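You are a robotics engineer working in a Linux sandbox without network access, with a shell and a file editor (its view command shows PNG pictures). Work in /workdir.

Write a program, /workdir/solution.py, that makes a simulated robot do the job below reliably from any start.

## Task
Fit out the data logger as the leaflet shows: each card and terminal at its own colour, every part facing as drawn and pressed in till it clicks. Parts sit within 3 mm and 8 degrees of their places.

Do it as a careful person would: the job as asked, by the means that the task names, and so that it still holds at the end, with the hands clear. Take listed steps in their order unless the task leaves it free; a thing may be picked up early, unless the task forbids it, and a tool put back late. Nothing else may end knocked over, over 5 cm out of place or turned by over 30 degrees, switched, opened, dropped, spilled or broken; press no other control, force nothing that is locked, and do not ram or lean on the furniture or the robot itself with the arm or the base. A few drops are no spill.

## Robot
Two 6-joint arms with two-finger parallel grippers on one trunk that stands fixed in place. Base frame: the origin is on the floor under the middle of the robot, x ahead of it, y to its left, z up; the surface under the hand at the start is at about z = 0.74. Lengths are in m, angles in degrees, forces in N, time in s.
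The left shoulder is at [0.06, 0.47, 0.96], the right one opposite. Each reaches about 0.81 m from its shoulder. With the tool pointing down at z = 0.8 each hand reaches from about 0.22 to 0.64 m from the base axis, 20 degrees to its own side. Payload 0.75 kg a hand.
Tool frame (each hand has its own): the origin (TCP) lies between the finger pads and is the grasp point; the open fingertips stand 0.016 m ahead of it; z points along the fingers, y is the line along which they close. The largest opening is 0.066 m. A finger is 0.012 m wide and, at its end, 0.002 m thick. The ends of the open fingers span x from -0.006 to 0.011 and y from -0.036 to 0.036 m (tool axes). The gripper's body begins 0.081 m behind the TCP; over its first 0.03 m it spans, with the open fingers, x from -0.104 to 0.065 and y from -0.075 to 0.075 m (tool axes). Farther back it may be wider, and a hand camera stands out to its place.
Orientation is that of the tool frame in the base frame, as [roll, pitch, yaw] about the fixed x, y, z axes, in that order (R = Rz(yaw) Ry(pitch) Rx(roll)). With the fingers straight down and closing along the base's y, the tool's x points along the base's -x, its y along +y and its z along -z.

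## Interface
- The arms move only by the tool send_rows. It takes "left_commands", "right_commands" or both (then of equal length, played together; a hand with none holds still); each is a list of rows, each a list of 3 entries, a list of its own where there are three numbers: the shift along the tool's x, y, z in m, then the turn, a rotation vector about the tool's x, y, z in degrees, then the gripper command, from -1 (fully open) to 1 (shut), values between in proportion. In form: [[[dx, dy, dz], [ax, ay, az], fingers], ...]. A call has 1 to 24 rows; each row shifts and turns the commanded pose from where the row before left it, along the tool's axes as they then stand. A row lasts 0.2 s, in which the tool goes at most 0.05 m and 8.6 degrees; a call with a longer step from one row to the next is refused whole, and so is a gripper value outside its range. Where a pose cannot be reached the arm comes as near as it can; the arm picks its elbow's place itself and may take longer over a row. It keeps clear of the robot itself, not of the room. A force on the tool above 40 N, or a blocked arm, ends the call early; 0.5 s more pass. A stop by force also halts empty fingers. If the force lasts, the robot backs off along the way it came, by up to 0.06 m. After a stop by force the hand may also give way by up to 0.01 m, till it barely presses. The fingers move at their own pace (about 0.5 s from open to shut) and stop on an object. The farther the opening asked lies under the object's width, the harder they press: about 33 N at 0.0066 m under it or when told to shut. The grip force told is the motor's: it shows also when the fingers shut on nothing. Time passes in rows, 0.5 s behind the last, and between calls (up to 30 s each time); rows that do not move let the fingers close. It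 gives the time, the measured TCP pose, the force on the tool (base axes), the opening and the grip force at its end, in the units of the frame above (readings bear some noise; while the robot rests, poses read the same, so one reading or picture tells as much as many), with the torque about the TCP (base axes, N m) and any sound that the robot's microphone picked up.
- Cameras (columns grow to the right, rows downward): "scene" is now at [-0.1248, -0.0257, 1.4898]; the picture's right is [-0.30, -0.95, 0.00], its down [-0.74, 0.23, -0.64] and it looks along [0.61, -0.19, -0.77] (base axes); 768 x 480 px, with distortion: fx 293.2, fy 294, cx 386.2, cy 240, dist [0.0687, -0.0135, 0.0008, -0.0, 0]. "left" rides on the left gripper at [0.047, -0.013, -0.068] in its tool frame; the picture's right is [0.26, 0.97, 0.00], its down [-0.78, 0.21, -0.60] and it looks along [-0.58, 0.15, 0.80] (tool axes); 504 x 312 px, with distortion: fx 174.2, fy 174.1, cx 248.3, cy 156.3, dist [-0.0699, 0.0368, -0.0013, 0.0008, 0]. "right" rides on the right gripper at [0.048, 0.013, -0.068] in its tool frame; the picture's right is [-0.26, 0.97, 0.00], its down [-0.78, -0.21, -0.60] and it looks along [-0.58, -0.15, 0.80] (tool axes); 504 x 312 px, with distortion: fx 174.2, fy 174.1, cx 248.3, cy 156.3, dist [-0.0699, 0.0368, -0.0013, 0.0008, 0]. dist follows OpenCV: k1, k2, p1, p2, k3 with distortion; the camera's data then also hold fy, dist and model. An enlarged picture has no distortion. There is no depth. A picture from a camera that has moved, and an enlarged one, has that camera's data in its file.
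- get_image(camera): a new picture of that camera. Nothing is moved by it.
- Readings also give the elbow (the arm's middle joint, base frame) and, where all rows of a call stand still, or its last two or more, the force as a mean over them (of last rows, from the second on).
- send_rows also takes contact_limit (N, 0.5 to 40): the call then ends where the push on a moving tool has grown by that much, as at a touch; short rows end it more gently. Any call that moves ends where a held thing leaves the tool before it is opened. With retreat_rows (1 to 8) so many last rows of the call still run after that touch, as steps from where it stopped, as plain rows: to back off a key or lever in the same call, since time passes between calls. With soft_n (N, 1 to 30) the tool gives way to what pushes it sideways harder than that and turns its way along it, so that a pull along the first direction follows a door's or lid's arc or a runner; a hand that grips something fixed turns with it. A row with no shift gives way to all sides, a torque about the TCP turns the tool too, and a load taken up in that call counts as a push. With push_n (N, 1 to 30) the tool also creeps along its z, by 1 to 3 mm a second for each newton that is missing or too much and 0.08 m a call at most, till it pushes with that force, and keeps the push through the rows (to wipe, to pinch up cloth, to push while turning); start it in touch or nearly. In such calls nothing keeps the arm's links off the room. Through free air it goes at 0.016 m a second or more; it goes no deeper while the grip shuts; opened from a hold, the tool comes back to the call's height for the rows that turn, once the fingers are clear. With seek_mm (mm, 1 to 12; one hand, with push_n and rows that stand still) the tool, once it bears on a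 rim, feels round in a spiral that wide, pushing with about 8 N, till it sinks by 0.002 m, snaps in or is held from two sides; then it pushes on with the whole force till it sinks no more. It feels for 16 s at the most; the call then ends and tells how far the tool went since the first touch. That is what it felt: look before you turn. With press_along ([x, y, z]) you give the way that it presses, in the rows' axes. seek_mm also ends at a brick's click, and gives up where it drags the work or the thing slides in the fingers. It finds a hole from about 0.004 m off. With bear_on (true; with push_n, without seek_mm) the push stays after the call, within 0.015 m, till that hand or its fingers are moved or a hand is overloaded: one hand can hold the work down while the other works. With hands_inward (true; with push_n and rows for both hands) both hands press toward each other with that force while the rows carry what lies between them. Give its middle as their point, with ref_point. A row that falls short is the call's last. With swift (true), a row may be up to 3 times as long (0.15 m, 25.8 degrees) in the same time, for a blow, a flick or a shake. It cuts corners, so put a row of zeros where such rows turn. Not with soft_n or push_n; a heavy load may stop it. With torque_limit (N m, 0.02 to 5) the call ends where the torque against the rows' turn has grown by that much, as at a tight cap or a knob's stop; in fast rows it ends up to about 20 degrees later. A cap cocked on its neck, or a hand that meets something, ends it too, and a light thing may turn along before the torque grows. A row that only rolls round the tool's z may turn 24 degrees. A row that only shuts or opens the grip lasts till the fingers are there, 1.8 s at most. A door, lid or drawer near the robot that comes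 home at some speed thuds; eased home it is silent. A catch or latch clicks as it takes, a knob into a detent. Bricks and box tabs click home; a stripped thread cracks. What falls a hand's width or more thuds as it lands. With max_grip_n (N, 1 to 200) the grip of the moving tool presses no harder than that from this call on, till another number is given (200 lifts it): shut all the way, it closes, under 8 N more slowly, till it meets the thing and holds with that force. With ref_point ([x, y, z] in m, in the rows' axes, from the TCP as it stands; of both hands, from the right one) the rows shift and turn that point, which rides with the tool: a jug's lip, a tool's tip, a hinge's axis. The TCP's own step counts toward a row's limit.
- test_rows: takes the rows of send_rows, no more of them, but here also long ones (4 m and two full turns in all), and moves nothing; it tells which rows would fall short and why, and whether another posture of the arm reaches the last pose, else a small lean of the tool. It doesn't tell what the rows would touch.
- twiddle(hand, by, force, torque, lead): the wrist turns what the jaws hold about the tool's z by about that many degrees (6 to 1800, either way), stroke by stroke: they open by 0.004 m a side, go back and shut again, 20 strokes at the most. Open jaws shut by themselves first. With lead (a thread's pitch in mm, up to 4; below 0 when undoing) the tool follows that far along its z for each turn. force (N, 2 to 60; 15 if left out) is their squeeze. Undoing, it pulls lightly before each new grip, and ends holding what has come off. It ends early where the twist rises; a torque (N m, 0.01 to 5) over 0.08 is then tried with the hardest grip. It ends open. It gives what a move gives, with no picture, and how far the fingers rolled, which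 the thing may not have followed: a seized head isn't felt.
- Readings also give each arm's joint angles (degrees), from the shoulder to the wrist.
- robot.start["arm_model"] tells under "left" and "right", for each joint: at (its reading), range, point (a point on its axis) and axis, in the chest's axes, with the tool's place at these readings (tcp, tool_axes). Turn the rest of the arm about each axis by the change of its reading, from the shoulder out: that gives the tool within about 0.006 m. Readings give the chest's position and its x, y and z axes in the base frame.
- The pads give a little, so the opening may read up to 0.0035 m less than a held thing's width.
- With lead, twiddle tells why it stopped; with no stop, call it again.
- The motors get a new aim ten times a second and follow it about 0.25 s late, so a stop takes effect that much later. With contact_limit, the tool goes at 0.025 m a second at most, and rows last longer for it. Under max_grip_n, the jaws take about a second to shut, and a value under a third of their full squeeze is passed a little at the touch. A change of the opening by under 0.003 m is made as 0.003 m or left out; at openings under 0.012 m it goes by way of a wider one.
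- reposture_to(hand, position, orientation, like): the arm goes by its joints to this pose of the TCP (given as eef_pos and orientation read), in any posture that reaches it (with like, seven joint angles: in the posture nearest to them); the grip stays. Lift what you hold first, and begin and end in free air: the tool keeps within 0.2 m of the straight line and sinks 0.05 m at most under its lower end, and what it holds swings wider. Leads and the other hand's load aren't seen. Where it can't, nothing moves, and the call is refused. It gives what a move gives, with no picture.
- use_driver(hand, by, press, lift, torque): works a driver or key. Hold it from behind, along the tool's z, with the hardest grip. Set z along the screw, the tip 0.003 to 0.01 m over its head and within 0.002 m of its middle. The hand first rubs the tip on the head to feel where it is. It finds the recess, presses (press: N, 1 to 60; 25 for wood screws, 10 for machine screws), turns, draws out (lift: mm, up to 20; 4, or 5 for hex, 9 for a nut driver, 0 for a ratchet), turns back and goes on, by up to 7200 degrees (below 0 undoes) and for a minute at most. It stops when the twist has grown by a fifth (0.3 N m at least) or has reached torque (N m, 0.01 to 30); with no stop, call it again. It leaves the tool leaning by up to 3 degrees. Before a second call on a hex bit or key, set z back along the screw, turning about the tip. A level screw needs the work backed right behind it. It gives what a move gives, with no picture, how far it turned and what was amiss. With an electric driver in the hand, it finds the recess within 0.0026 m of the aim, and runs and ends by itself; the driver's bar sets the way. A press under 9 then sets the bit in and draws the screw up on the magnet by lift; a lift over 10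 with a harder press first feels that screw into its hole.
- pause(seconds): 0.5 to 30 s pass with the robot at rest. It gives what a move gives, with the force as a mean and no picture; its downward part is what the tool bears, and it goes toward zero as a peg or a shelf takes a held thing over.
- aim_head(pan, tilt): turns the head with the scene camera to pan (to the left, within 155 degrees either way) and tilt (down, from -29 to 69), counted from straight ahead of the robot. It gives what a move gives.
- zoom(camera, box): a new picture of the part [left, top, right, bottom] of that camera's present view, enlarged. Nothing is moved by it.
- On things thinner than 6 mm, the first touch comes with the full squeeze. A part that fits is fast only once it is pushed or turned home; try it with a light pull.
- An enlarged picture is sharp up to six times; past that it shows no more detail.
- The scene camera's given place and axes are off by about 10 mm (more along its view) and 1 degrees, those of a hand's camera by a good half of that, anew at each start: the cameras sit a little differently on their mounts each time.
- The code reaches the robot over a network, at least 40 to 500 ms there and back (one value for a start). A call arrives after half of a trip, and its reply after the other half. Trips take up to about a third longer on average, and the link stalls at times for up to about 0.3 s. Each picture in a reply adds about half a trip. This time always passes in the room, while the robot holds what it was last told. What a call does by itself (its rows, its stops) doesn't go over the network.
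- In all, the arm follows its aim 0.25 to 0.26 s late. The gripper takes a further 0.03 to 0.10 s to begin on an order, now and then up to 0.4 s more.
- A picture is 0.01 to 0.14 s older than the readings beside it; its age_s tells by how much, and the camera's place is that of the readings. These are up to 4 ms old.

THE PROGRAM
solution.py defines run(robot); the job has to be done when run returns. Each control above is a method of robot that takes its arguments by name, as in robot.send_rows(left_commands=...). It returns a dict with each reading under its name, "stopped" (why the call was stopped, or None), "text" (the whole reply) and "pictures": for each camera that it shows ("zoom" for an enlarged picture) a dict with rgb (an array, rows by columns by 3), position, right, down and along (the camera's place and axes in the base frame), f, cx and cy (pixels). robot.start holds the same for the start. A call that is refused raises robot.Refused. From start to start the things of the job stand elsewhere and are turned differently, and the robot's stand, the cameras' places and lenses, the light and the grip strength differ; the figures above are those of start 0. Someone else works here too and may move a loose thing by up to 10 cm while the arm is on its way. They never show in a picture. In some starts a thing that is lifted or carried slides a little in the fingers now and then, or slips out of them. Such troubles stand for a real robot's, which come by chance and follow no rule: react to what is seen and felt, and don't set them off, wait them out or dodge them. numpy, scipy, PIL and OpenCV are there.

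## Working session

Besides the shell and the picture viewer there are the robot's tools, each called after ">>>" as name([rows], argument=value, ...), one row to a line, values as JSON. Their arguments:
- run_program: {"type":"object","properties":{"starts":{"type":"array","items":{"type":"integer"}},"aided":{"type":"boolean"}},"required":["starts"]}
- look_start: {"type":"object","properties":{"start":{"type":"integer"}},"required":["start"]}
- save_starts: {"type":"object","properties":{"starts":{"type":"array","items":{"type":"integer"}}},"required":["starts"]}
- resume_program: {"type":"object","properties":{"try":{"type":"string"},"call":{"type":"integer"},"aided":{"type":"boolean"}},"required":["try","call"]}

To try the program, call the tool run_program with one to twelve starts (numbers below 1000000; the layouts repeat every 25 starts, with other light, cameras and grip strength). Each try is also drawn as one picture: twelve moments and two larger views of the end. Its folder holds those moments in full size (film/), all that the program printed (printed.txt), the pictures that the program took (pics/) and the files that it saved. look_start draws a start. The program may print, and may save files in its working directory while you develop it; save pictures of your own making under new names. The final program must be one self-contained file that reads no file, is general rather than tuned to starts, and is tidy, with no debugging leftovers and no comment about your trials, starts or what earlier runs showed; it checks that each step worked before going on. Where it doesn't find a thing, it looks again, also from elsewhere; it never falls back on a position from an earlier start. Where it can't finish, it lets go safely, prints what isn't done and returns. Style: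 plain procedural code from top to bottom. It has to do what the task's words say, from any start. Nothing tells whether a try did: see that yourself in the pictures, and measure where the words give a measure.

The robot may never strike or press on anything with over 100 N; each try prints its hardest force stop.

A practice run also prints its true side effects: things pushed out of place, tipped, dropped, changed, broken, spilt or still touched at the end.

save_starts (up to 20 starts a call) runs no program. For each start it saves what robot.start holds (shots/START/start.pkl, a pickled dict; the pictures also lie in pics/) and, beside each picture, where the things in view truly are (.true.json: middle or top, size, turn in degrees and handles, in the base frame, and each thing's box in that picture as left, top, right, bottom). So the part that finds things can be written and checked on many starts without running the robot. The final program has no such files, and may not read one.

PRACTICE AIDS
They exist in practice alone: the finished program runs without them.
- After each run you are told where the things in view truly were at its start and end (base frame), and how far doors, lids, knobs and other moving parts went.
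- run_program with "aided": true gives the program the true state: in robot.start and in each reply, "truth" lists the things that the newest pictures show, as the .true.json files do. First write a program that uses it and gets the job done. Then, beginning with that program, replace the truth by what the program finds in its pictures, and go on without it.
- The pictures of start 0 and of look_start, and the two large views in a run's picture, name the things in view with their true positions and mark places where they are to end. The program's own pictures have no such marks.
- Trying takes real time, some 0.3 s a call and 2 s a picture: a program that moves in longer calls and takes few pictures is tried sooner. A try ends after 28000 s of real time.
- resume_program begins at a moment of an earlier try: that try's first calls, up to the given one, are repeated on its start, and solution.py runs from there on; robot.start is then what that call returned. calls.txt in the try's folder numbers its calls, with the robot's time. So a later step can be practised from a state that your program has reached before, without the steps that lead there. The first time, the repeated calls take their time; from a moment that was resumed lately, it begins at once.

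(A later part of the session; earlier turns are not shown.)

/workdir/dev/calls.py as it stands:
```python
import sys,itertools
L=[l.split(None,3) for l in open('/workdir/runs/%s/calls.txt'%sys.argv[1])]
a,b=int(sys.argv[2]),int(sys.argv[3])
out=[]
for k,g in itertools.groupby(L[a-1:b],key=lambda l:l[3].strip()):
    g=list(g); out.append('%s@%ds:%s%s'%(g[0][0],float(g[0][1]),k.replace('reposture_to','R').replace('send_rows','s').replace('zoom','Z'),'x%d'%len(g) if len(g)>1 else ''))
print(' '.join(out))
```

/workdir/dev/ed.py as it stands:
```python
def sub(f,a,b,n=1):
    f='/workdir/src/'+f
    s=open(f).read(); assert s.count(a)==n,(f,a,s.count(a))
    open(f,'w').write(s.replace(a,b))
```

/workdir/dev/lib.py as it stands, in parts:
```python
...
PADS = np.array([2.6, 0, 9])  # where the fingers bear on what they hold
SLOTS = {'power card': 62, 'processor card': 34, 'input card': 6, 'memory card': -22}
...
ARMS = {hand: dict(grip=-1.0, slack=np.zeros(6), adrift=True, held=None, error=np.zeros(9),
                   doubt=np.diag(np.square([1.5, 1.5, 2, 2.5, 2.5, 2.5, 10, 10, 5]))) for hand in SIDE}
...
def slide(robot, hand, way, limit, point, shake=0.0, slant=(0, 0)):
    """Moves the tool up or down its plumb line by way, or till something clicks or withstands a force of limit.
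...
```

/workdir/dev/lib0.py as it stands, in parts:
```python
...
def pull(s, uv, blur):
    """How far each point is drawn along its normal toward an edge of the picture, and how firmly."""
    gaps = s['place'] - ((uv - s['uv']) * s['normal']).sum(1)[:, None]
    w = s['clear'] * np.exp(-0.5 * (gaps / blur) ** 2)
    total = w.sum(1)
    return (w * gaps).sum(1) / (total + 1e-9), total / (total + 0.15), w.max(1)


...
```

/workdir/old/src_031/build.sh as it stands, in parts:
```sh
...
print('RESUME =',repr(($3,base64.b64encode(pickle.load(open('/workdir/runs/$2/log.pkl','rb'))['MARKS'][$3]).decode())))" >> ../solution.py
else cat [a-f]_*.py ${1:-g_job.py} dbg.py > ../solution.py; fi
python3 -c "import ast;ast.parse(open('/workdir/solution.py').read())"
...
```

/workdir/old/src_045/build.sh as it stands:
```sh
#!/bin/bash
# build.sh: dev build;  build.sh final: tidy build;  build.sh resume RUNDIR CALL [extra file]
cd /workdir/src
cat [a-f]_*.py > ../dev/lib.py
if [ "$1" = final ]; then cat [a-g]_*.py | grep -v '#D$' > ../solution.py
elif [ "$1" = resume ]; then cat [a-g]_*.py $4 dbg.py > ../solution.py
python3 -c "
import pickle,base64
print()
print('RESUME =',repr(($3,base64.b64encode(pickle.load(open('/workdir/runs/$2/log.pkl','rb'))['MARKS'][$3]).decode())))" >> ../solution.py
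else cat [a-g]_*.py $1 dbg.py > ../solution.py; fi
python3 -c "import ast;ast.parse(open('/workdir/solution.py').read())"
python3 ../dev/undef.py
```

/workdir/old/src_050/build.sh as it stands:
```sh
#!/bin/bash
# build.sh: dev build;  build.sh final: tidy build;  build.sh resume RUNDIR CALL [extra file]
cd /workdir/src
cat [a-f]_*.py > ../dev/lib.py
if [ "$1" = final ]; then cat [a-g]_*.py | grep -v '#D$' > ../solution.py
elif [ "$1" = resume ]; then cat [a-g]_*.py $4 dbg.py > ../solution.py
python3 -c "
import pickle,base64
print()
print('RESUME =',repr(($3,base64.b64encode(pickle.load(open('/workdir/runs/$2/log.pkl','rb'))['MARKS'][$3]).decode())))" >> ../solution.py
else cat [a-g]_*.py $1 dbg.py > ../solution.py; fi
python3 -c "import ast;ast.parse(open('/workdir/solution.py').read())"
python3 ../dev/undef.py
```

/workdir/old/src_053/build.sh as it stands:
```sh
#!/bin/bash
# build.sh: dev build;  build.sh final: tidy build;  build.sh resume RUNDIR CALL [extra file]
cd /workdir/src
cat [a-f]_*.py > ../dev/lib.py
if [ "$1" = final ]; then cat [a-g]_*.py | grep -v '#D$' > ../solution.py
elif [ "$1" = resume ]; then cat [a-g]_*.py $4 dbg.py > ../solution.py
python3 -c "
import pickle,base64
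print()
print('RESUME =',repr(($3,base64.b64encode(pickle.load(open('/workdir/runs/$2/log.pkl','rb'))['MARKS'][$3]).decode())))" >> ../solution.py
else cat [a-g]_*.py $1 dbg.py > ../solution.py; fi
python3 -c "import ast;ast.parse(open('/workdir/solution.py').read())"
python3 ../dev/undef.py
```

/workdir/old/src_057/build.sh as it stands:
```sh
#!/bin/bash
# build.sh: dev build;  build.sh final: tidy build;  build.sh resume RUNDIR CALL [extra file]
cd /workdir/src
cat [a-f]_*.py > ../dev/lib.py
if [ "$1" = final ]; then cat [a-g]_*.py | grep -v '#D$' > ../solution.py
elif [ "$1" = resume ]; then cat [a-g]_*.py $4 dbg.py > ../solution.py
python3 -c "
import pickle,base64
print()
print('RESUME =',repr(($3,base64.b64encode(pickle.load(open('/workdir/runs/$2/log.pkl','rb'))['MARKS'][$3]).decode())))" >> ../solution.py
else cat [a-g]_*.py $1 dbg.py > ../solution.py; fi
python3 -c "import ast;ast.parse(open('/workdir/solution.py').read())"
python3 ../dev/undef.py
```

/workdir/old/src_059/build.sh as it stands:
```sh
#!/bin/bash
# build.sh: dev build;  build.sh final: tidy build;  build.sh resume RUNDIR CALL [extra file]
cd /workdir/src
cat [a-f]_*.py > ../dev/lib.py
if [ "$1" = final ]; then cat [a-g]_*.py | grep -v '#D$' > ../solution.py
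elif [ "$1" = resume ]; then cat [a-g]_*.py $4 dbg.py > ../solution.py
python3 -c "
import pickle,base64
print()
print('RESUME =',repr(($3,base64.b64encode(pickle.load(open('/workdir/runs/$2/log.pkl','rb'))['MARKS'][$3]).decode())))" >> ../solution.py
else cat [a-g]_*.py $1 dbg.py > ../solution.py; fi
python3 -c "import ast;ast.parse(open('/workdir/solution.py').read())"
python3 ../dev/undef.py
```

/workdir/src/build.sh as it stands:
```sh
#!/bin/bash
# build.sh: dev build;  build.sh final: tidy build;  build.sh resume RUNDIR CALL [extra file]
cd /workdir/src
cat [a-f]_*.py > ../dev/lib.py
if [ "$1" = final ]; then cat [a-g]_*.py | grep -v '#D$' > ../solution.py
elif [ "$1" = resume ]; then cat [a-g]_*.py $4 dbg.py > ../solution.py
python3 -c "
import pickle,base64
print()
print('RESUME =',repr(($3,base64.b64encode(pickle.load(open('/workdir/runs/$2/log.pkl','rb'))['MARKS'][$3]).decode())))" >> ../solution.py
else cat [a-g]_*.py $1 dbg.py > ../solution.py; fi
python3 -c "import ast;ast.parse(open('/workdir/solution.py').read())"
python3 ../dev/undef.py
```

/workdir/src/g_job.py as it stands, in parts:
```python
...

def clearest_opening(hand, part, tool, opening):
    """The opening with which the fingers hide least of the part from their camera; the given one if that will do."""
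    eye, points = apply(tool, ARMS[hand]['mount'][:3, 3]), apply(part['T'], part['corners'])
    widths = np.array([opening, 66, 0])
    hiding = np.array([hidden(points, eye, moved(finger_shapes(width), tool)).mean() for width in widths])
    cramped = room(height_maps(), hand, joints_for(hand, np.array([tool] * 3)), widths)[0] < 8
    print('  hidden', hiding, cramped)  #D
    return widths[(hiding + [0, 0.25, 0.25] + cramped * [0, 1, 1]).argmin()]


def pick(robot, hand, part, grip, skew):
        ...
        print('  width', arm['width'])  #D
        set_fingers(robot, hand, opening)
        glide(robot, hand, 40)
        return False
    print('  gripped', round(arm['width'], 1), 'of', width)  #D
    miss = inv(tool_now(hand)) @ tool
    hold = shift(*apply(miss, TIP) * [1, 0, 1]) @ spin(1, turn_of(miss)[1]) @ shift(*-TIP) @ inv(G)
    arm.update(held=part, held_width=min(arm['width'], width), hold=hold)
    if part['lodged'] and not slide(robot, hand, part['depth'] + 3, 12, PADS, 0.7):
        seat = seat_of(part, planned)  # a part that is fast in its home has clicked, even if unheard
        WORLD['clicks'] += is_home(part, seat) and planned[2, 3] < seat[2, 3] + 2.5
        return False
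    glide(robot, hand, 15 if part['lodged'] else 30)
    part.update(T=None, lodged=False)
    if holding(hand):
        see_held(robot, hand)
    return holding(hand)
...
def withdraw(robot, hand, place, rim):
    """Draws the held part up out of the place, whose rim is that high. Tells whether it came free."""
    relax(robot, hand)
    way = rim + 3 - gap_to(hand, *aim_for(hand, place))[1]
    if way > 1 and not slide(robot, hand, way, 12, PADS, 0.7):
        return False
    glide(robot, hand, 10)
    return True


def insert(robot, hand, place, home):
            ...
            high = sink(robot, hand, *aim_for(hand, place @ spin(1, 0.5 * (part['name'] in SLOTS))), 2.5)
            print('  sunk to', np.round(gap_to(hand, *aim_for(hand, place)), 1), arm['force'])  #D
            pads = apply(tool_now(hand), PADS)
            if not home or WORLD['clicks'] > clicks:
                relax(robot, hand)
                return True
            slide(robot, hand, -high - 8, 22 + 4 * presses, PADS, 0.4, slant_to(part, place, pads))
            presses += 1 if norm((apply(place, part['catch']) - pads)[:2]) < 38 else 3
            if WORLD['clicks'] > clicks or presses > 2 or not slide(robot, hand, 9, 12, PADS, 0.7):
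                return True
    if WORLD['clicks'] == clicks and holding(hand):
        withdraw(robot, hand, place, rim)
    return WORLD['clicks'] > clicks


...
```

```bash
cd /workdir/src; grep -n "12, PADS, 0.7" g_job.py; PYTHONPATH=../dev python3 - <<'E'
from ed import sub
sub('g_job.py',"not slide(robot, hand, part['depth'] + 3, 12, PADS, 0.7):","not pull(robot, hand, part['depth'] + 3):")
sub('g_job.py',"not slide(robot, hand, way, 12, PADS, 0.7):","not pull(robot, hand, way):")
sub('g_job.py',"not slide(robot, hand, 9, 12, PADS, 0.7):","not pull(robot, hand, 9):")
sub('g_job.py','''def clearest_opening(''','''def pull(robot, hand, way):
    """Draws the held part up by way, too lightly to lift the chassis with it. Tells whether it came."""
    return slide(robot, hand, way, 12 if ARMS[hand]['held']['name'] in SLOTS else 8, PADS, 0.7)


def clearest_opening(''')
E
cd ../dev; python3 calls.py 059_start129 380 1130 | tr ' ' '\n' | grep -E ':Z' | sed 's/:Z//' | tr '\n' ' '
```

```text
108:    if part['lodged'] and not slide(robot, hand, part['depth'] + 3, 12, PADS, 0.7):
156:    if way > 1 and not slide(robot, hand, way, 12, PADS, 0.7):
208:            if WORLD['clicks'] > clicks or presses > 2 or not slide(robot, hand, 9, 12, PADS, 0.7):
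380@604s 397@633sx8 409@671sx2 423@693s 425@696sx2 431@704sx2 444@722sx2 466@756sx2 472@766sx2 495@801s 499@808sx2 505@816sx2 534@858sx2 551@892sx2 557@902sx2 585@945s 588@949sx2 593@956sx2 619@993sx2 635@1022sx2 640@1031sx2 664@1068s 669@1075sx2 677@1086sx2 702@1121sx2 721@1162sx2 727@1171sx2 772@1240s 775@1244sx2 780@1251sx2 808@1291sx2 827@1327sx2 832@1337sx2 848@1361s 853@1372sx2 871@1400sx2 876@1410sx2 900@1446s 905@1454sx2 913@1465sx2 922@1483sx2 942@1530sx2 947@1539s 969@1579sx2 975@1597sx2 992@1624s 996@1630sx2 1013@1657sx6 1023@1700sx2 1037@1722s 1040@1727sx2 1046@1735sx2 1067@1765sx2 1074@1777sx2 1079@1784sx2 1099@1812sx2 1105@1822sx2 1110@1829sx2 1124@1849sx2 
```

View /workdir/runs/059_start129/film.png

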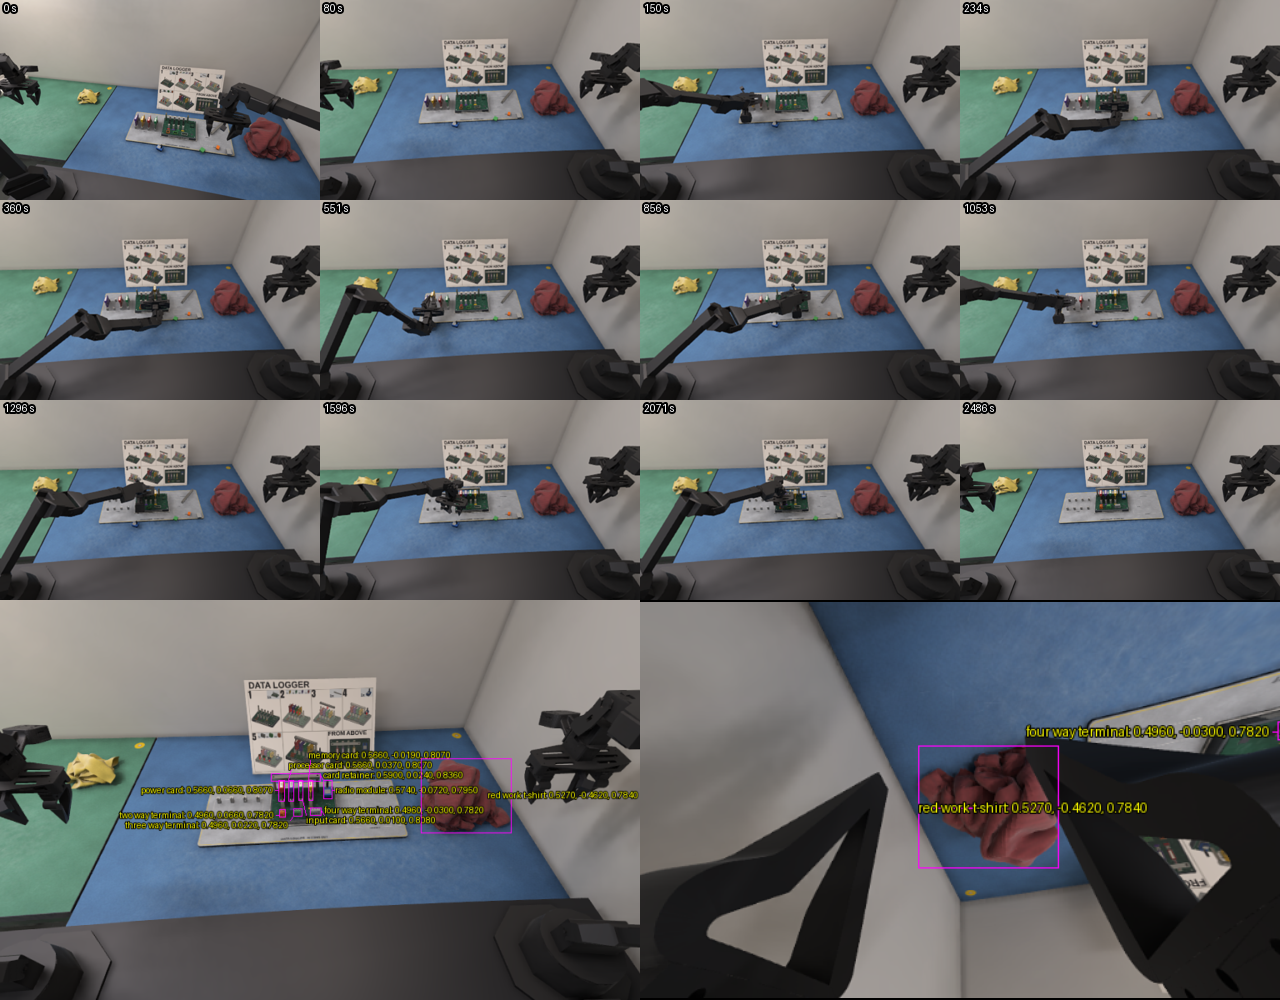

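```bash
cd /workdir/src; ./build.sh; cp -r ../src ../old/src_062
```

```text
unused globals ['make_card', 'make_terminal']
```

>>> run_program(starts=[128,129,153,178,203,134,135,136,137,138,139,140])

```text
start 128: the program ran to its end; ended at 1090 s after 795 calls; force stops 0; side effects: none; picture: runs/062_start128/film.png
truly, at the start (base frame, m): power card middle [0.543, 0.137, 0.785], turned -90.0 degrees; processor card middle [0.543, 0.217, 0.785], turned -90.0 degrees; input card middle [0.543, 0.097, 0.785], turned -90.0 degrees; memory card middle [0.543, 0.177, 0.785], turned -90.0 degrees; card retainer middle [0.597, -0.302, 0.753], turned -153.0 degrees; radio module middle [0.683, -0.072, 0.764], turned 4.0 degrees; two way terminal middle [0.453, -0.251, 0.754], turned 16.0 degrees; three way terminal middle [0.423, -0.215, 0.754], turned -102.0 degrees; four way terminal middle [0.43, -0.334, 0.754], turned -45.0 degrees; logger chassis middle [0.543, -0.045, 0.793], turned -90.0 degrees; logger assembly jig middle [0.535, -0.045, 0.755], turned -90.0 degrees; red work t-shirt middle [0.527, -0.512, 0.784], its own corners (two of the hem, then the upper outer ends) [[0.434, -0.52, 0.743], [0.537, -0.494, 0.742], [0.446, -0.637, 0.752], [0.459, -0.453, 0.741]], the middle of its top edge [0.636, -0.543, 0.744], 12% lying open
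truly, at the end (base frame, m): power card middle [0.562, 0.016, 0.807], turned -90.0 degrees; processor card middle [0.562, -0.012, 0.807], turned -90.0 degrees; input card middle [0.562, -0.04, 0.807], turned -90.0 degrees; memory card middle [0.562, -0.068, 0.807], turned -90.0 degrees; card retainer middle [0.586, -0.026, 0.836], turned -90.0 degrees; radio module middle [0.683, -0.072, 0.764], turned 4.0 degrees; two way terminal middle [0.453, -0.251, 0.754], turned 16.0 degrees; three way terminal middle [0.423, -0.215, 0.754], turned -102.0 degrees; four way terminal middle [0.43, -0.334, 0.754], turned -45.0 degrees; red work t-shirt middle [0.527, -0.512, 0.784], its own corners (two of the hem, then the upper outer ends) [[0.434, -0.52, 0.743], [0.537, -0.494, 0.742], [0.446, -0.637, 0.752], [0.459, -0.453, 0.741]], the middle of its top edge [0.636, -0.543, 0.744], 12% lying open
                                                                                                                                                                                                                                                                                                                                                                                                                                                                                                                                                                                                                                                                                                                                                                                                                                                                                                                                                                                                                                                                                                                                                                                                                                                                                                                                                                                                                                                                                                                                                    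                                                                                                                                                                                                                                                                                                                                                                                                                                                                                                                                                                                                                                                                                                                                                                                                                                                                                                                      .
cpu 164 pictures 156 calls 795 not done ['radio module', 'two way terminal', 'three way terminal', 'four way terminal']

start 129: the program ran to its end; ended at 1705 s after 1002 calls; force stops 0; side effects: none; picture: runs/062_start129/film.png
truly, at the start (base frame, m): power card middle [0.543, 0.187, 0.785], turned -90.0 degrees; processor card middle [0.543, 0.267, 0.785], turned -90.0 degrees; input card middle [0.543, 0.147, 0.785], turned -90.0 degrees; memory card middle [0.543, 0.227, 0.785], turned -90.0 degrees; card retainer middle [0.595, -0.227, 0.753], turned -38.0 degrees; radio module middle [0.392, 0.098, 0.764], turned 160.0 degrees; two way terminal middle [0.448, -0.211, 0.754], turned -112.0 degrees; three way terminal middle [0.418, -0.129, 0.754], turned 56.0 degrees; four way terminal middle [0.431, -0.265, 0.754], turned -175.0 degrees; logger chassis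 middle [0.543, 0.005, 0.793], turned -90.0 degrees; logger assembly jig middle [0.535, 0.005, 0.755], turned -90.0 degrees; red work t-shirt middle [0.527, -0.462, 0.784], its own corners (two of the hem, then the upper outer ends) [[0.433, -0.47, 0.743], [0.537, -0.444, 0.742], [0.446, -0.587, 0.752], [0.459, -0.403, 0.741]], the middle of its top edge [0.636, -0.494, 0.744], 12% lying open
truly, at the end (base frame, m): power card middle [0.564, 0.066, 0.807], turned -90.0 degrees; processor card middle [0.564, 0.038, 0.807], turned -90.0 degrees; input card middle [0.564, 0.01, 0.807], turned -90.0 degrees; memory card middle [0.564, -0.018, 0.807], turned -89.0 degrees; card retainer middle [0.589, 0.024, 0.836], turned 90.0 degrees; radio module middle [0.573, -0.072, 0.795], turned -90.0 degrees; two way terminal middle [0.495, 0.066, 0.782], turned -90.0 degrees; three way terminal middle [0.495, 0.022, 0.782], turned -90.0 degrees; four way terminal middle [0.495, -0.03, 0.782], turned -90.0 degrees; red work t-shirt middle [0.527, -0.462, 0.784], its own corners (two of the hem, then the upper outer ends) [[0.433, -0.47, 0.743], [0.537, -0.444, 0.742], [0.446, -0.587, 0.752], [0.459, -0.403, 0.741]], the middle of its top edge [0.636, -0.494, 0.744], 12% lying open
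                                                                                                                                                                                                                                                                                                                                                                                                                                                                                                                                                                                                                                                                                                                                                                                                                                                                                                                                                                                                                                                                                                                                                                                                                                                                                                                                                                                                                                                                                                                                                                                                                                                                                                                                                                                                                                                                                                                                                                                                                                                                                                                                                                                                                                                                                                                                                                                                                                                                                                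                                                      .
cpu 147 pictures 168 calls 1002 not done []

start 153: the program ran to its end; ended at 1640 s after 1194 calls; force stops 0; side effects: none; picture: runs/062_start153/film.png
truly, at the start (base frame, m): power card middle [0.543, 0.137, 0.785], turned -90.0 degrees; processor card middle [0.543, 0.217, 0.785], turned -90.0 degrees; input card middle [0.543, 0.097, 0.785], turned -90.0 degrees; memory card middle [0.543, 0.177, 0.785], turned -90.0 degrees; card retainer middle [0.597, -0.302, 0.753], turned -153.0 degrees; radio module middle [0.683, -0.072, 0.764], turned 4.0 degrees; two way terminal middle [0.453, -0.251, 0.754], turned 16.0 degrees; three way terminal middle [0.423, -0.215, 0.754], turned -102.0 degrees; four way terminal middle [0.43, -0.334, 0.754], turned -45.0 degrees; red work t-shirt middle [0.527, -0.512, 0.784], its own corners (two of the hem, then the upper outer ends) [[0.433, -0.52, 0.743], [0.537, -0.494, 0.742], [0.446, -0.637, 0.752], [0.459, -0.453, 0.741]], the middle of its top edge [0.636, -0.544, 0.744], 12% lying open; logger chassis middle [0.543, -0.045, 0.793], turned -90.0 degrees; logger assembly jig middle [0.535, -0.045, 0.755], turned -90.0 degrees
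truly, at the end (base frame, m): power card middle [0.565, 0.017, 0.807], turned -90.0 degrees; processor card middle [0.565, -0.011, 0.807], turned -90.0 degrees; input card middle [0.565, -0.038, 0.807], turned -90.0 degrees; memory card middle [0.565, -0.066, 0.807], turned -90.0 degrees; card retainer middle [0.589, -0.025, 0.836], turned -90.0 degrees; radio module middle [0.573, -0.121, 0.795], turned -90.0 degrees; two way terminal middle [0.495, 0.017, 0.782], turned -90.0 degrees; three way terminal middle [0.495, -0.027, 0.782], turned -90.0 degrees; four way terminal middle [0.495, -0.079, 0.782], turned -90.0 degrees; red work t-shirt middle [0.527, -0.512, 0.784], its own corners (two of the hem, then the upper outer ends) [[0.433, -0.52, 0.743], [0.537, -0.494, 0.742], [0.446, -0.637, 0.752], [0.459, -0.453, 0.741]], the middle of its top edge [0.636, -0.544, 0.744], 12% lying open
                                                                                                                                                                                                                                                                                                                                                                                                                                                                                                                                                                                                                                                                                                                                                                                                                                                                                                                                                                                                                                                                                                                                                                                                                                                                                                                                                                                                                                                                                                                                                 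                                                                                                                                                                                                                                                                                                                                                                                                                                                                                                                                                                                                                                                                                                                                                                                                                                                                                                                                                                                                     .
cpu 144 pictures 199 calls 1194 not done []

start 178: the program ran to its end; ended at 844 s after 674 calls; force stops 0; side effects: none; picture: runs/062_start178/film.png
truly, at the start (base frame, m): power card middle [0.543, 0.137, 0.785], turned -90.0 degrees; processor card middle [0.543, 0.217, 0.785], turned -90.0 degrees; input card middle [0.543, 0.097, 0.785], turned -90.0 degrees; memory card middle [0.543, 0.177, 0.785], turned -90.0 degrees; card retainer middle [0.597, -0.302, 0.753], turned -153.0 degrees; radio module middle [0.683, -0.072, 0.764], turned 4.0 degrees; two way terminal middle [0.453, -0.251, 0.754], turned 16.0 degrees; three way terminal middle [0.423, -0.215, 0.754], turned -102.0 degrees; four way terminal middle [0.43, -0.334, 0.754], turned -45.0 degrees; red work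 t-shirt middle [0.527, -0.512, 0.784], its own corners (two of the hem, then the upper outer ends) [[0.433, -0.52, 0.743], [0.537, -0.494, 0.742], [0.446, -0.637, 0.752], [0.459, -0.453, 0.741]], the middle of its top edge [0.636, -0.544, 0.744], 12% lying open; logger chassis middle [0.543, -0.045, 0.793], turned -90.0 degrees; logger assembly jig middle [0.535, -0.045, 0.755], turned -90.0 degrees; yellow bench cloth middle [0.738, 0.645, 0.764], its own corners [[0.802, 0.673, 0.742], [0.807, 0.585, 0.761], [0.679, 0.571, 0.754], [0.803, 0.756, 0.741]], 17% lying open
truly, at the end (base frame, m): power card middle [0.564, 0.016, 0.807], turned -89.0 degrees; processor card middle [0.564, -0.012, 0.807], turned -90.0 degrees; input card middle [0.564, -0.04, 0.807], turned -90.0 degrees; memory card middle [0.564, -0.068, 0.807], turned -90.0 degrees; card retainer middle [0.588, -0.026, 0.836], turned -90.0 degrees; radio module middle [0.698, -0.069, 0.764], turned -4.0 degrees; two way terminal middle [0.453, -0.251, 0.754], turned 16.0 degrees; three way terminal middle [0.423, -0.215, 0.754], turned -102.0 degrees; four way terminal middle [0.43, -0.334, 0.754], turned -45.0 degrees; red work t-shirt middle [0.527, -0.512, 0.784], its own corners (two of the hem, then the upper outer ends) [[0.433, -0.52, 0.743], [0.537, -0.494, 0.742], [0.446, -0.637, 0.752], [0.459, -0.453, 0.741]], the middle of its top edge [0.636, -0.544, 0.744], 12% lying open
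                                                                                                                                                                                                                                                                                                                                                                                                                                                                                                                                                                                                                                                                                                                                                                                                                                                                                                                                                                                                                                                                                                                                                                                                                                                                                                                                                                                                                                                                                                                                                                                                                                                                                                                                                                                                                                                                                                                                                                                                                                                                                                                                                                                                                                                                                                                                                                                                                                                                          .
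cpu 149 pictures 126 calls 674 not done ['radio module', 'two way terminal', 'three way terminal', 'four way terminal']

start 203: the program ran to its end; ended at 923 s after 691 calls; force stops 0; side effects: none; picture: runs/062_start203/film.png
truly, at the start (base frame, m): power card middle [0.543, 0.137, 0.785], turned -90.0 degrees; processor card middle [0.543, 0.217, 0.785], turned -90.0 degrees; input card middle [0.543, 0.097, 0.785], turned -90.0 degrees; memory card middle [0.543, 0.177, 0.785], turned -90.0 degrees; card retainer middle [0.597, -0.302, 0.753], turned -153.0 degrees; radio module middle [0.683, -0.072, 0.764], turned 4.0 degrees; two way terminal middle [0.453, -0.251, 0.754], turned 16.0 degrees; three way terminal middle [0.423, -0.215, 0.754], turned -102.0 degrees; four way terminal middle [0.43, -0.334, 0.754], turned -45.0 degrees; logger chassis middle [0.543, -0.045, 0.793], turned -90.0 degrees; logger assembly jig middle [0.535, -0.045, 0.755], turned -90.0 degrees; red work t-shirt middle [0.527, -0.512, 0.784], its own corners (two of the hem, then the upper outer ends) [[0.434, -0.52, 0.743], [0.537, -0.494, 0.742], [0.446, -0.637, 0.752], [0.459, -0.453, 0.741]], the middle of its top edge [0.636, -0.543, 0.744], 12% lying open
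truly, at the end (base frame, m): power card middle [0.564, 0.017, 0.807], turned -90.0 degrees; processor card middle [0.564, -0.011, 0.807], turned -90.0 degrees; input card middle [0.564, -0.038, 0.807], turned -90.0 degrees; memory card middle [0.564, -0.067, 0.808], turned -90.0 degrees; card retainer middle [0.588, -0.025, 0.836], turned 90.0 degrees; radio module middle [0.683, -0.072, 0.764], turned 4.0 degrees; two way terminal middle [0.453, -0.251, 0.754], turned 16.0 degrees; three way terminal middle [0.424, -0.215, 0.754], turned -102.0 degrees; four way terminal middle [0.431, -0.334, 0.754], turned -45.0 degrees; red work t-shirt middle [0.527, -0.512, 0.784], its own corners (two of the hem, then the upper outer ends) [[0.434, -0.52, 0.743], [0.537, -0.494, 0.742], [0.446, -0.637, 0.752], [0.459, -0.453, 0.741]], the middle of its top edge [0.636, -0.543, 0.744], 12% lying open
                                                                                                                                                                                                                                                                                                                                                                                                                                                                                                                                                                                                                                                                                                                                                                                                                                                                                                                                                                                                                                                                                                                                                                                                                                                                                                                                                                                                                                                                                                                                                   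                                                                                                                                                                                                                                                                                                                                                                                                                                                                                                                                                                                                                                                                                                                                                                                                                                                                                                                       .
cpu 151 pictures 135 calls 691 not done ['radio module', 'two way terminal', 'three way terminal', 'four way terminal']

start 134: the program ran to its end; ended at 1387 s after 1155 calls; force stops 0; side effects: none; picture: runs/062_start134/film.png
truly, at the start (base frame, m): power card middle [0.543, 0.187, 0.785], turned -90.0 degrees; processor card middle [0.543, 0.267, 0.785], turned -90.0 degrees; input card middle [0.543, 0.147, 0.785], turned -90.0 degrees; memory card middle [0.543, 0.227, 0.785], turned -90.0 degrees; card retainer middle [0.603, -0.265, 0.753], turned 104.0 degrees; radio module middle [0.513, -0.186, 0.76], turned -43.0 degrees; two way terminal middle [0.367, -0.264, 0.746], turned 80.0 degrees; three way terminal middle [0.431, -0.152, 0.754], turned 144.0 degrees; four way terminal middle [0.456, -0.275, 0.754], turned -22.0 degrees; red work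 t-shirt middle [0.527, -0.462, 0.784], its own corners (two of the hem, then the upper outer ends) [[0.433, -0.47, 0.743], [0.537, -0.444, 0.742], [0.446, -0.587, 0.752], [0.459, -0.403, 0.741]], the middle of its top edge [0.636, -0.494, 0.744], 12% lying open; logger chassis middle [0.543, 0.005, 0.793], turned -90.0 degrees; logger assembly jig middle [0.535, 0.005, 0.755], turned -90.0 degrees
truly, at the end (base frame, m): power card middle [0.565, 0.065, 0.807], turned -90.0 degrees; processor card middle [0.565, 0.037, 0.807], turned -90.0 degrees; input card middle [0.565, 0.01, 0.807], turned -90.0 degrees; memory card middle [0.565, -0.019, 0.807], turned -90.0 degrees; card retainer middle [0.589, 0.024, 0.836], turned -90.0 degrees; radio module middle [0.573, -0.072, 0.795], turned -90.0 degrees; two way terminal middle [0.495, 0.066, 0.782], turned -90.0 degrees; three way terminal middle [0.495, 0.022, 0.782], turned -90.0 degrees; four way terminal middle [0.495, -0.03, 0.782], turned -90.0 degrees; red work t-shirt middle [0.527, -0.462, 0.784], its own corners (two of the hem, then the upper outer ends) [[0.433, -0.47, 0.743], [0.537, -0.444, 0.742], [0.446, -0.587, 0.752], [0.459, -0.403, 0.741]], the middle of its top edge [0.636, -0.494, 0.744], 12% lying open
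                                                                                                                                                                                                                                                                                                                                                                                                                                                                                                                                                                                                                                                                                                                                                                                                                                                                                                                                                                                                                                                                                                                                                                                                                                                                                                                                                                                                                                                                                                                                                                                                                                                                                                                                                                                                                                                                                                                                                                                                                                                                                                                                                                                                                                                                                                                                                                                                                                                                                                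                                                      .
cpu 153 pictures 188 calls 1155 not done []

start 135: the program ran to its end; ended at 1321 s after 912 calls; force stops 0; side effects: none; picture: runs/062_start135/film.png
truly, at the start (base frame, m): power card middle [0.543, 0.187, 0.785], turned -90.0 degrees; processor card middle [0.543, 0.267, 0.785], turned -90.0 degrees; input card middle [0.543, 0.147, 0.785], turned -90.0 degrees; memory card middle [0.543, 0.227, 0.785], turned -90.0 degrees; card retainer middle [0.528, -0.284, 0.753], turned -102.0 degrees; radio module middle [0.436, 0.091, 0.76], turned 88.0 degrees; two way terminal middle [0.427, -0.245, 0.754], turned 66.0 degrees; three way terminal middle [0.501, -0.124, 0.754], turned -64.0 degrees; four way terminal middle [0.467, -0.282, 0.754], turned -23.0 degrees; logger chassis middle [0.543, 0.005, 0.793], turned -90.0 degrees; logger assembly jig middle [0.535, 0.005, 0.755], turned -90.0 degrees
truly, at the end (base frame, m): power card middle [0.564, 0.066, 0.807], turned -90.0 degrees; processor card middle [0.564, 0.038, 0.807], turned -89.0 degrees; input card middle [0.564, 0.01, 0.807], turned -90.0 degrees; memory card middle [0.564, -0.018, 0.808], turned -90.0 degrees; card retainer middle [0.588, 0.024, 0.836], turned 90.0 degrees; radio module middle [0.572, -0.072, 0.795], turned -90.0 degrees; two way terminal middle [0.494, 0.066, 0.782], turned -90.0 degrees; three way terminal middle [0.494, 0.022, 0.782], turned -90.0 degrees; four way terminal middle [0.494, -0.03, 0.782], turned -90.0 degrees; red work t-shirt middle [0.527, -0.462, 0.784], its own corners (two of the hem, then the upper outer ends) [[0.433, -0.47, 0.743], [0.537, -0.444, 0.742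], [0.446, -0.587, 0.752], [0.459, -0.403, 0.741]], the middle of its top edge [0.636, -0.494, 0.744], 12% lying open
                                                                                                                                                                                                                                                                                                                                                                                                                                                                                                                                                                                                                                                                                                                                                                                                                                                                                                                                                                                                                                                                                                                                                                                                                                                                                                                                                                                                                                                                                                                                                                                                                                                                                                                                                                                                                                                                                                                                                                                                                                                                                                                                                                                                                                                                                                                                                                          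                                                                                                                                                                             .
cpu 122 pictures 158 calls 912 not done []

start 136: the program ran to its end; ended at 1319 s after 1109 calls; force stops 0; side effects: none; picture: runs/062_start136/film.png
truly, at the start (base frame, m): power card middle [0.543, 0.187, 0.785], turned -90.0 degrees; processor card middle [0.543, 0.267, 0.785], turned -90.0 degrees; input card middle [0.543, 0.147, 0.785], turned -90.0 degrees; memory card middle [0.543, 0.227, 0.785], turned -90.0 degrees; card retainer middle [0.552, -0.238, 0.753], turned -26.0 degrees; radio module middle [0.409, 0.118, 0.76], turned 142.0 degrees; two way terminal middle [0.457, -0.128, 0.754], turned -122.0 degrees; three way terminal middle [0.421, -0.043, 0.754], turned 119.0 degrees; four way terminal middle [0.405, -0.241, 0.751], turned -177.0 degrees; logger chassis middle [0.543, 0.005, 0.793], turned -90.0 degrees; logger assembly jig middle [0.535, 0.005, 0.755], turned -90.0 degrees
truly, at the end (base frame, m): power card middle [0.564, 0.066, 0.807], turned -90.0 degrees; processor card middle [0.564, 0.038, 0.807], turned -90.0 degrees; input card middle [0.564, 0.01, 0.807], turned -90.0 degrees; memory card middle [0.564, -0.018, 0.807], turned -90.0 degrees; card retainer middle [0.588, 0.024, 0.836], turned -90.0 degrees; radio module middle [0.572, -0.072, 0.795], turned -90.0 degrees; two way terminal middle [0.494, 0.066, 0.782], turned -90.0 degrees; three way terminal middle [0.494, 0.022, 0.782], turned -90.0 degrees; four way terminal middle [0.494, -0.03, 0.782], turned -90.0 degrees; red work t-shirt middle [0.527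, -0.462, 0.784], its own corners (two of the hem, then the upper outer ends) [[0.433, -0.47, 0.743], [0.537, -0.444, 0.742], [0.446, -0.587, 0.752], [0.459, -0.403, 0.741]], the middle of its top edge [0.636, -0.494, 0.744], 12% lying open
                                                                                                                                                                                                                                                                                                                                                                                                                                                                                                                                                                                                                                                                                                                                                                                                                                                                                                                                                                                                                                                                                                                                                                                                                                                                                                                                                                                                                                                                                                                                                                                                                                                                                                                                                                                                                                                                                                                                                                                                                                                                                                                                                                                                                                               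                                                                                                                                                                                                                                                                                                       .
cpu 145 pictures 206 calls 1109 not done []

start 137: the program ran to its end; ended at 1464 s after 1118 calls; force stops 0; side effects: none; picture: runs/062_start137/film.png
truly, at the start (base frame, m): power card middle [0.543, 0.187, 0.785], turned -90.0 degrees; processor card middle [0.543, 0.267, 0.785], turned -90.0 degrees; input card middle [0.543, 0.147, 0.785], turned -90.0 degrees; memory card middle [0.543, 0.227, 0.785], turned -90.0 degrees; card retainer middle [0.64, -0.238, 0.753], turned 116.0 degrees; radio module middle [0.556, -0.224, 0.76], turned 97.0 degrees; two way terminal middle [0.409, -0.213, 0.751], turned -137.0 degrees; three way terminal middle [0.42, -0.108, 0.754], turned 105.0 degrees; four way terminal middle [0.505, -0.266, 0.754], turned 59.0 degrees; logger chassis middle [0.543, 0.005, 0.793], turned -90.0 degrees; logger assembly jig middle [0.535, 0.005, 0.755], turned -90.0 degrees; red work t-shirt middle [0.527, -0.462, 0.784], its own corners (two of the hem, then the upper outer ends) [[0.433, -0.47, 0.743], [0.537, -0.444, 0.742], [0.446, -0.587, 0.752], [0.459, -0.403, 0.741]], the middle of its top edge [0.636, -0.494, 0.744], 12% lying open
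truly, at the end (base frame, m): power card middle [0.564, 0.066, 0.807], turned -90.0 degrees; processor card middle [0.564, 0.038, 0.807], turned -90.0 degrees; input card middle [0.564, 0.01, 0.807], turned -90.0 degrees; memory card middle [0.565, -0.018, 0.808], turned -91.0 degrees; card retainer middle [0.588, 0.024, 0.836], turned -90.0 degrees; radio module middle [0.572, -0.072, 0.795], turned -90.0 degrees; two way terminal middle [0.494, 0.066, 0.782], turned -90.0 degrees; three way terminal middle [0.494, 0.022, 0.782], turned -90.0 degrees; four way terminal middle [0.494, -0.03, 0.782], turned -90.0 degrees; red work t-shirt middle [0.527, -0.462, 0.784], its own corners (two of the hem, then the upper outer ends) [[0.433, -0.47, 0.743], [0.537, -0.444, 0.742], [0.446, -0.587, 0.752], [0.459, -0.403, 0.741]], the middle of its top edge [0.636, -0.494, 0.744], 12% lying open
                                                                                                                                                                                                                                                                                                                                                                                                                                                                                                                                                                                                                                                                                                                                                                                                                                                                                                                                                                                                                                                                                                                                                                                                                                                                                                                                                                                                                                                                                                                                                       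                                                                                                                                                                                                                                                                                                                                                                                                                                                                                                                                                                                                                                                                                                                                                                                                                                                                                                                                                                                               .
cpu 148 pictures 190 calls 1118 not done []

start 138: the program ran to its end; ended at 1358 s after 1025 calls; force stops 0; side effects: none; picture: runs/062_start138/film.png
truly, at the start (base frame, m): power card middle [0.543, 0.137, 0.785], turned -90.0 degrees; processor card middle [0.543, 0.217, 0.785], turned -90.0 degrees; input card middle [0.543, 0.097, 0.785], turned -90.0 degrees; memory card middle [0.543, 0.177, 0.785], turned -90.0 degrees; card retainer middle [0.605, -0.329, 0.753], turned 145.0 degrees; radio module middle [0.532, -0.254, 0.76], turned 96.0 degrees; two way terminal middle [0.454, -0.301, 0.754], turned 88.0 degrees; three way terminal middle [0.345, -0.167, 0.746], turned 143.0 degrees; four way terminal middle [0.415, -0.354, 0.75], turned 176.0 degrees; logger chassis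 middle [0.543, -0.045, 0.793], turned -90.0 degrees; logger assembly jig middle [0.535, -0.045, 0.755], turned -90.0 degrees; red work t-shirt middle [0.527, -0.512, 0.784], its own corners (two of the hem, then the upper outer ends) [[0.433, -0.52, 0.743], [0.537, -0.494, 0.742], [0.446, -0.637, 0.752], [0.459, -0.453, 0.741]], the middle of its top edge [0.636, -0.544, 0.744], 12% lying open
truly, at the end (base frame, m): power card middle [0.564, 0.017, 0.807], turned -90.0 degrees; processor card middle [0.564, -0.01, 0.807], turned -90.0 degrees; input card middle [0.564, -0.038, 0.807], turned -90.0 degrees; memory card middle [0.564, -0.066, 0.807], turned -90.0 degrees; card retainer middle [0.588, -0.024, 0.836], turned -90.0 degrees; radio module middle [0.572, -0.12, 0.795], turned -90.0 degrees; two way terminal middle [0.494, 0.018, 0.782], turned -90.0 degrees; three way terminal middle [0.494, -0.026, 0.782], turned -90.0 degrees; four way terminal middle [0.494, -0.078, 0.782], turned -90.0 degrees; red work t-shirt middle [0.527, -0.512, 0.784], its own corners (two of the hem, then the upper outer ends) [[0.433, -0.52, 0.743], [0.537, -0.494, 0.742], [0.446, -0.637, 0.752], [0.459, -0.453, 0.741]], the middle of its top edge [0.636, -0.544, 0.744], 12% lying open
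                                                                                                                                                                                                                                                                                                                                                                                                                                                                                                                                                                                                                                                                                                                                                                                                                                                                                                                                                                                                                                                                                                                                                                                                                                                                                                                                                                                                                                                                                                                                                                                                                                                                                                                                                                                                                                                                                                                                                                                                                                                                                                                                                                                                                                                                                                                                                                                                                                                                                                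                                                      .
cpu 135 pictures 180 calls 1025 not done []

start 139: the program ran to its end; ended at 1355 s after 1019 calls; force stops 0; side effects: none; picture: runs/062_start139/film.png
truly, at the start (base frame, m): power card middle [0.543, 0.187, 0.785], turned -90.0 degrees; processor card middle [0.543, 0.267, 0.785], turned -90.0 degrees; input card middle [0.543, 0.147, 0.785], turned -90.0 degrees; memory card middle [0.543, 0.227, 0.785], turned -90.0 degrees; card retainer middle [0.547, -0.223, 0.753], turned -153.0 degrees; radio module middle [0.671, -0.089, 0.752], turned 4.0 degrees; two way terminal middle [0.429, -0.125, 0.754], turned -54.0 degrees; three way terminal middle [0.406, -0.069, 0.751], turned 36.0 degrees; four way terminal middle [0.35, -0.166, 0.746], turned 71.0 degrees; logger chassis middle [0.543, 0.005, 0.793], turned -90.0 degrees; logger assembly jig middle [0.535, 0.005, 0.755], turned -90.0 degrees; red work t-shirt middle [0.527, -0.462, 0.784], its own corners (two of the hem, then the upper outer ends) [[0.433, -0.47, 0.743], [0.537, -0.444, 0.742], [0.446, -0.587, 0.752], [0.459, -0.403, 0.741]], the middle of its top edge [0.636, -0.494, 0.744], 12% lying open
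truly, at the end (base frame, m): power card middle [0.564, 0.066, 0.807], turned -90.0 degrees; processor card middle [0.564, 0.038, 0.807], turned -90.0 degrees; input card middle [0.564, 0.01, 0.807], turned -90.0 degrees; memory card middle [0.564, -0.018, 0.807], turned -90.0 degrees; card retainer middle [0.588, 0.024, 0.836], turned -90.0 degrees; radio module middle [0.572, -0.072, 0.795], turned -90.0 degrees; two way terminal middle [0.494, 0.066, 0.782], turned -90.0 degrees; three way terminal middle [0.494, 0.022, 0.782], turned -90.0 degrees; four way terminal middle [0.494, -0.03, 0.782], turned -90.0 degrees; red work t-shirt middle [0.527, -0.462, 0.784], its own corners (two of the hem, then the upper outer ends) [[0.433, -0.47, 0.743], [0.537, -0.444, 0.742], [0.446, -0.587, 0.752], [0.459, -0.403, 0.741]], the middle of its top edge [0.636, -0.494, 0.744], 12% lying open
                                                                                                                                                                                                                                                                                                                                                                                                                                                                                                                                                                                                                                                                                                                                                                                                                                                                                                                                                                                                                                                                                                                                                                                                                                                                                                                                                                                                                                                                                                                                                       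                                                                                                                                                                                                                                                                                                                                                                                                                                                                                                                                                                                                                                                                                                                                                                                                                                                                                                                                                                                               .
cpu 148 pictures 188 calls 1019 not done []

start 140: the program ran to its end; ended at 1515 s after 1066 calls; force stops 0; side effects: none; picture: runs/062_start140/film.png
truly, at the start (base frame, m): power card middle [0.543, 0.187, 0.785], turned -90.0 degrees; processor card middle [0.543, 0.267, 0.785], turned -90.0 degrees; input card middle [0.543, 0.147, 0.785], turned -90.0 degrees; memory card middle [0.543, 0.227, 0.785], turned -90.0 degrees; card retainer middle [0.583, -0.233, 0.753], turned -35.0 degrees; radio module middle [0.553, -0.122, 0.76], turned -109.0 degrees; two way terminal middle [0.398, -0.227, 0.747], turned -32.0 degrees; three way terminal middle [0.354, -0.033, 0.746], turned 132.0 degrees; four way terminal middle [0.478, -0.274, 0.754], turned 8.0 degrees; red work t-shirt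 middle [0.527, -0.462, 0.784], its own corners (two of the hem, then the upper outer ends) [[0.434, -0.47, 0.743], [0.537, -0.444, 0.742], [0.446, -0.587, 0.752], [0.459, -0.403, 0.741]], the middle of its top edge [0.636, -0.493, 0.744], 12% lying open
truly, at the end (base frame, m): power card middle [0.565, 0.066, 0.807], turned -90.0 degrees; processor card middle [0.565, 0.038, 0.807], turned -89.0 degrees; input card middle [0.565, 0.011, 0.807], turned -90.0 degrees; memory card middle [0.565, -0.018, 0.807], turned -90.0 degrees; card retainer middle [0.589, 0.025, 0.836], turned 90.0 degrees; radio module middle [0.573, -0.071, 0.795], turned -90.0 degrees; two way terminal middle [0.495, 0.067, 0.782], turned -91.0 degrees; three way terminal middle [0.495, 0.023, 0.782], turned -90.0 degrees; four way terminal middle [0.495, -0.029, 0.782], turned -91.0 degrees; red work t-shirt middle [0.527, -0.462, 0.784], its own corners (two of the hem, then the upper outer ends) [[0.434, -0.47, 0.743], [0.537, -0.444, 0.742], [0.446, -0.587, 0.752], [0.459, -0.403, 0.741]], the middle of its top edge [0.636, -0.493, 0.744], 12% lying open
                                                                                                                                                                                                                                                                                                                                                                                                                                                                                                                                                                                                                                                                                                                                                                                                                                                                                                                                                                                                                                                                                                                                                                                                                                                                                       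                                                                                                                                                                                                                                                                                                                                                                                                                                                                                                                                                                                                                                                                                                                                                                                                                                                                                                                                                                                                                                                                                                                                                                                                                                                               .
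cpu 133 pictures 174 calls 1066 not done []
```

```bash
cd /workdir; for s in 128 178 203 153; do echo "=== $s"; sed -n '1,/^== memory/p' runs/062_start$s/printed.txt | grep -v 'sink\|scores\|twins\|found [pimtfc]' | sed -n '/call\|bearings/,$p' | cut -c1-150 | grep -v 'travel left' | head -42; done
```

```text
=== 128
 [90]  bearings left [-9.5  4.6  2.3  1.6 -2.3 -1.5] 0.47 prior [15.7 18.6 21.4  3.5  2.6  3. ]
  chassis alone [ 0.  -1.2  1.6  0.4  0.1  0.1]
  travel right [  46.   23.   92.  -41.   29. -124.] lift [0. 0. 0. 0.] short 0.0
 [91]  bearings right [ 1.3 -2.  -4.3  2.7  3.7 -3.3] 0.52 prior [15.7 18.6 21.4  3.5  2.6  3. ]
  chassis alone [ 0.5  0.2  0.8 -0.1  0.2 -0.1]
  travel right [ -2. -19. 115.   5.  85.  -1.] lift [0. 0. 0. 0.] short 0.0
-- call 30 cpu 52
  found radio module 0.76 [686.7 -90.3 752.1] [ 0.  0. 94.] False inf
  plan radio module inf inf (0, 0) home
== memory card
=== 178
 [101]  bearings left [-11.5  -6.8   2.1   1.9  -2.6  -2. ] 0.57 prior [15.7 18.6 21.4  3.5  2.6  3. ]
  chassis alone [ 0.2 -0.3  1.4  0.2  0.2  0. ]
  travel right [  46.   23.   92.  -41.   29. -124.] lift [0. 0. 0. 0.] short 0.0
 [102]  bearings right [ -1.2 -12.8  -3.3   3.    3.8  -3.2] 0.52 prior [15.7 18.6 21.3  3.4  2.6  3. ]
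  chassis alone [-0.4  0.5  0.5 -0.1 -0.  -0.2]
  travel right [ -4. -20. 116.   5.  85.  -3.] lift [0. 0. 0. 0.] short 0.0
-- call 30 cpu 53
  found radio module 0.72 [689.4 -79.  752.4] [ 0.  1. 94.] False inf
  plan radio module 21.9 12.9 (0, -32) [330. -60. 740.]
    right tips [11.  0. 43.] closing [-1. -0.  0.] along [ 0.68  0.3  -0.68] [-0.25  0.7  -0.67] x up 0.74
  hidden [1.   0.3  0.81] [False False False]
  travel right [ 26.  62.  46.  50.  27. 165.] lift [0. 0. 0. 0.] short 0.0
 [106]  bearings right [-0.3 -2.9  1.   0.6 -1.   0.5] 0.57 prior [4.1 6.3 4.8 0.8 1.  1.3]
 [107]  seen [-1.9 -1.7 -0.7 -0.2 -0.4  0.3] [0.69] 0.69
  at grip [-1.1 -0.2 -5.2] [-0.4  1.6  1.3]
  width 0.0
  glid 40 [ 1.  -1.6 41.2] [-0.1 -0.3 -0.3] 48.0
  travel right [ -5. -20. 115.   7.  85.  -6.] lift [0. 0. 0. 0.] short 0.0
-- call 64 cpu 61
  found radio module 0.58 [695.1 -75.1 754.2] [44. 41. 79.] False inf
  plan radio module inf inf (0, 0) home
== memory card
=== 203
 [102]  bearings left [-18.9  -2.    2.    1.8  -2.2  -0.9] 0.53 prior [15.7 18.6 21.3  3.4  2.6  3. ]
  chassis alone [ 0.6 -0.4  1.   0.2  0.2 -0. ]
  travel right [  46.   23.   92.  -41.   29. -124.] lift [0. 0. 0. 0.] short 0.0
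 [103]  bearings right [-5.8 -8.7 -3.   3.   3.4 -2.6] 0.55 prior [15.7 18.6 21.4  3.4  2.6  3. ]
  chassis alone [-0.5  2.4  0.9 -0.7 -0.1 -0.3]
  travel right [ -3. -21. 116.   4.  85.  -2.] lift [0. 0. 0. 0.] short 0.0
-- call 30 cpu 53
  found radio module 0.75 [694.5 -86.  752. ] [ 0.  0. 93.] False inf
  plan radio module inf inf (0, 0) home
== memory card
=== 153
 [103]  bearings left [  3.4 -12.5   3.2   2.   -1.9  -2.2] 0.57 prior [15.7 18.6 21.4  3.4  2.6  3. ]
  chassis alone [-1.1 -0.5  1.3  0.2 -0.2  0.2]
  travel right [  46.   23.   92.  -41.   29. -124.] lift [0. 0. 0. 0.] short 0.0
 [104]  bearings right [ 10.9 -19.9  -5.3   3.1   3.7  -4. ] 0.54 prior [15.7 18.6 21.3  3.4  2.6  3. ]
  chassis alone [-0.3  0.9  1.  -0.3  0.  -0.2]
  travel right [ -5. -18. 114.   5.  85.  -3.] lift [0. 0. 0. 0.] short 0.0
-- call 30 cpu 48
  found radio module 0.74 [675.4 -71.6 752.4] [ 0.  1. 94.] False inf
  plan radio module 21.5 12.5 (0, -32) [330. -60. 740.]
    right tips [11.  0. 43.] closing [-1. -0.  0.] along [ 0.67  0.3  -0.68] [-0.25  0.7  -0.67] x up 0.74
  hidden [0.85 0.31 0.28] [False False False]
  travel right [ 26.  62.  47.  51.  26. 164.] lift [0. 0. 0. 0.] short 0.0
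 [108]  seen [ 1.7  0.   1.9  0.3 -2.   0.8] [0.72] 0.73
  at grip [ 0.4 -0.1 -1.7] [-0.3  0.6  0.1]
  gripped 9.1 of 8.0
  glid 30 [-0.1 -0.3 29.2] [ 0.  -0.2  0.2] 49.0
 [109]  held [ 0.8 -0.   0.2 -0.2  0.1 -0.4] 0.21
 [110] [111]  held [ 1.3  0.1  1.1  1.   0.5 -3.8] 0.66
  travel right [ 37.  32. 107.  74.  49.  61.] lift [-11.   8. -11.   0.] short 0.5
 [112]  held [-0.2 -0.1 -0.1  0.1  0.1 -0. ] 0.71
 [113]  held [-0.2 -0.1 -0.1  0.1  0.1 -0.1] 0.71
  misfit [ 2.1 30.4] [ 0.4 -0.6  0.2]
  down [0.8 4.4] [-3.8 -3.7  7.6]
  glid 35 [ 2.  -0.7 36.4] [-0.2 -0.3 -0.2] 107.0
  travel right [ -5. -18. 114.   5.  85.  -3.] lift [0. 0. 0. 0.] short 0.0
-- call 79 cpu 56
  found radio module 0.77 [326.1 -66.7 752.1] [  0.   0. 180.] False inf
== memory card
```

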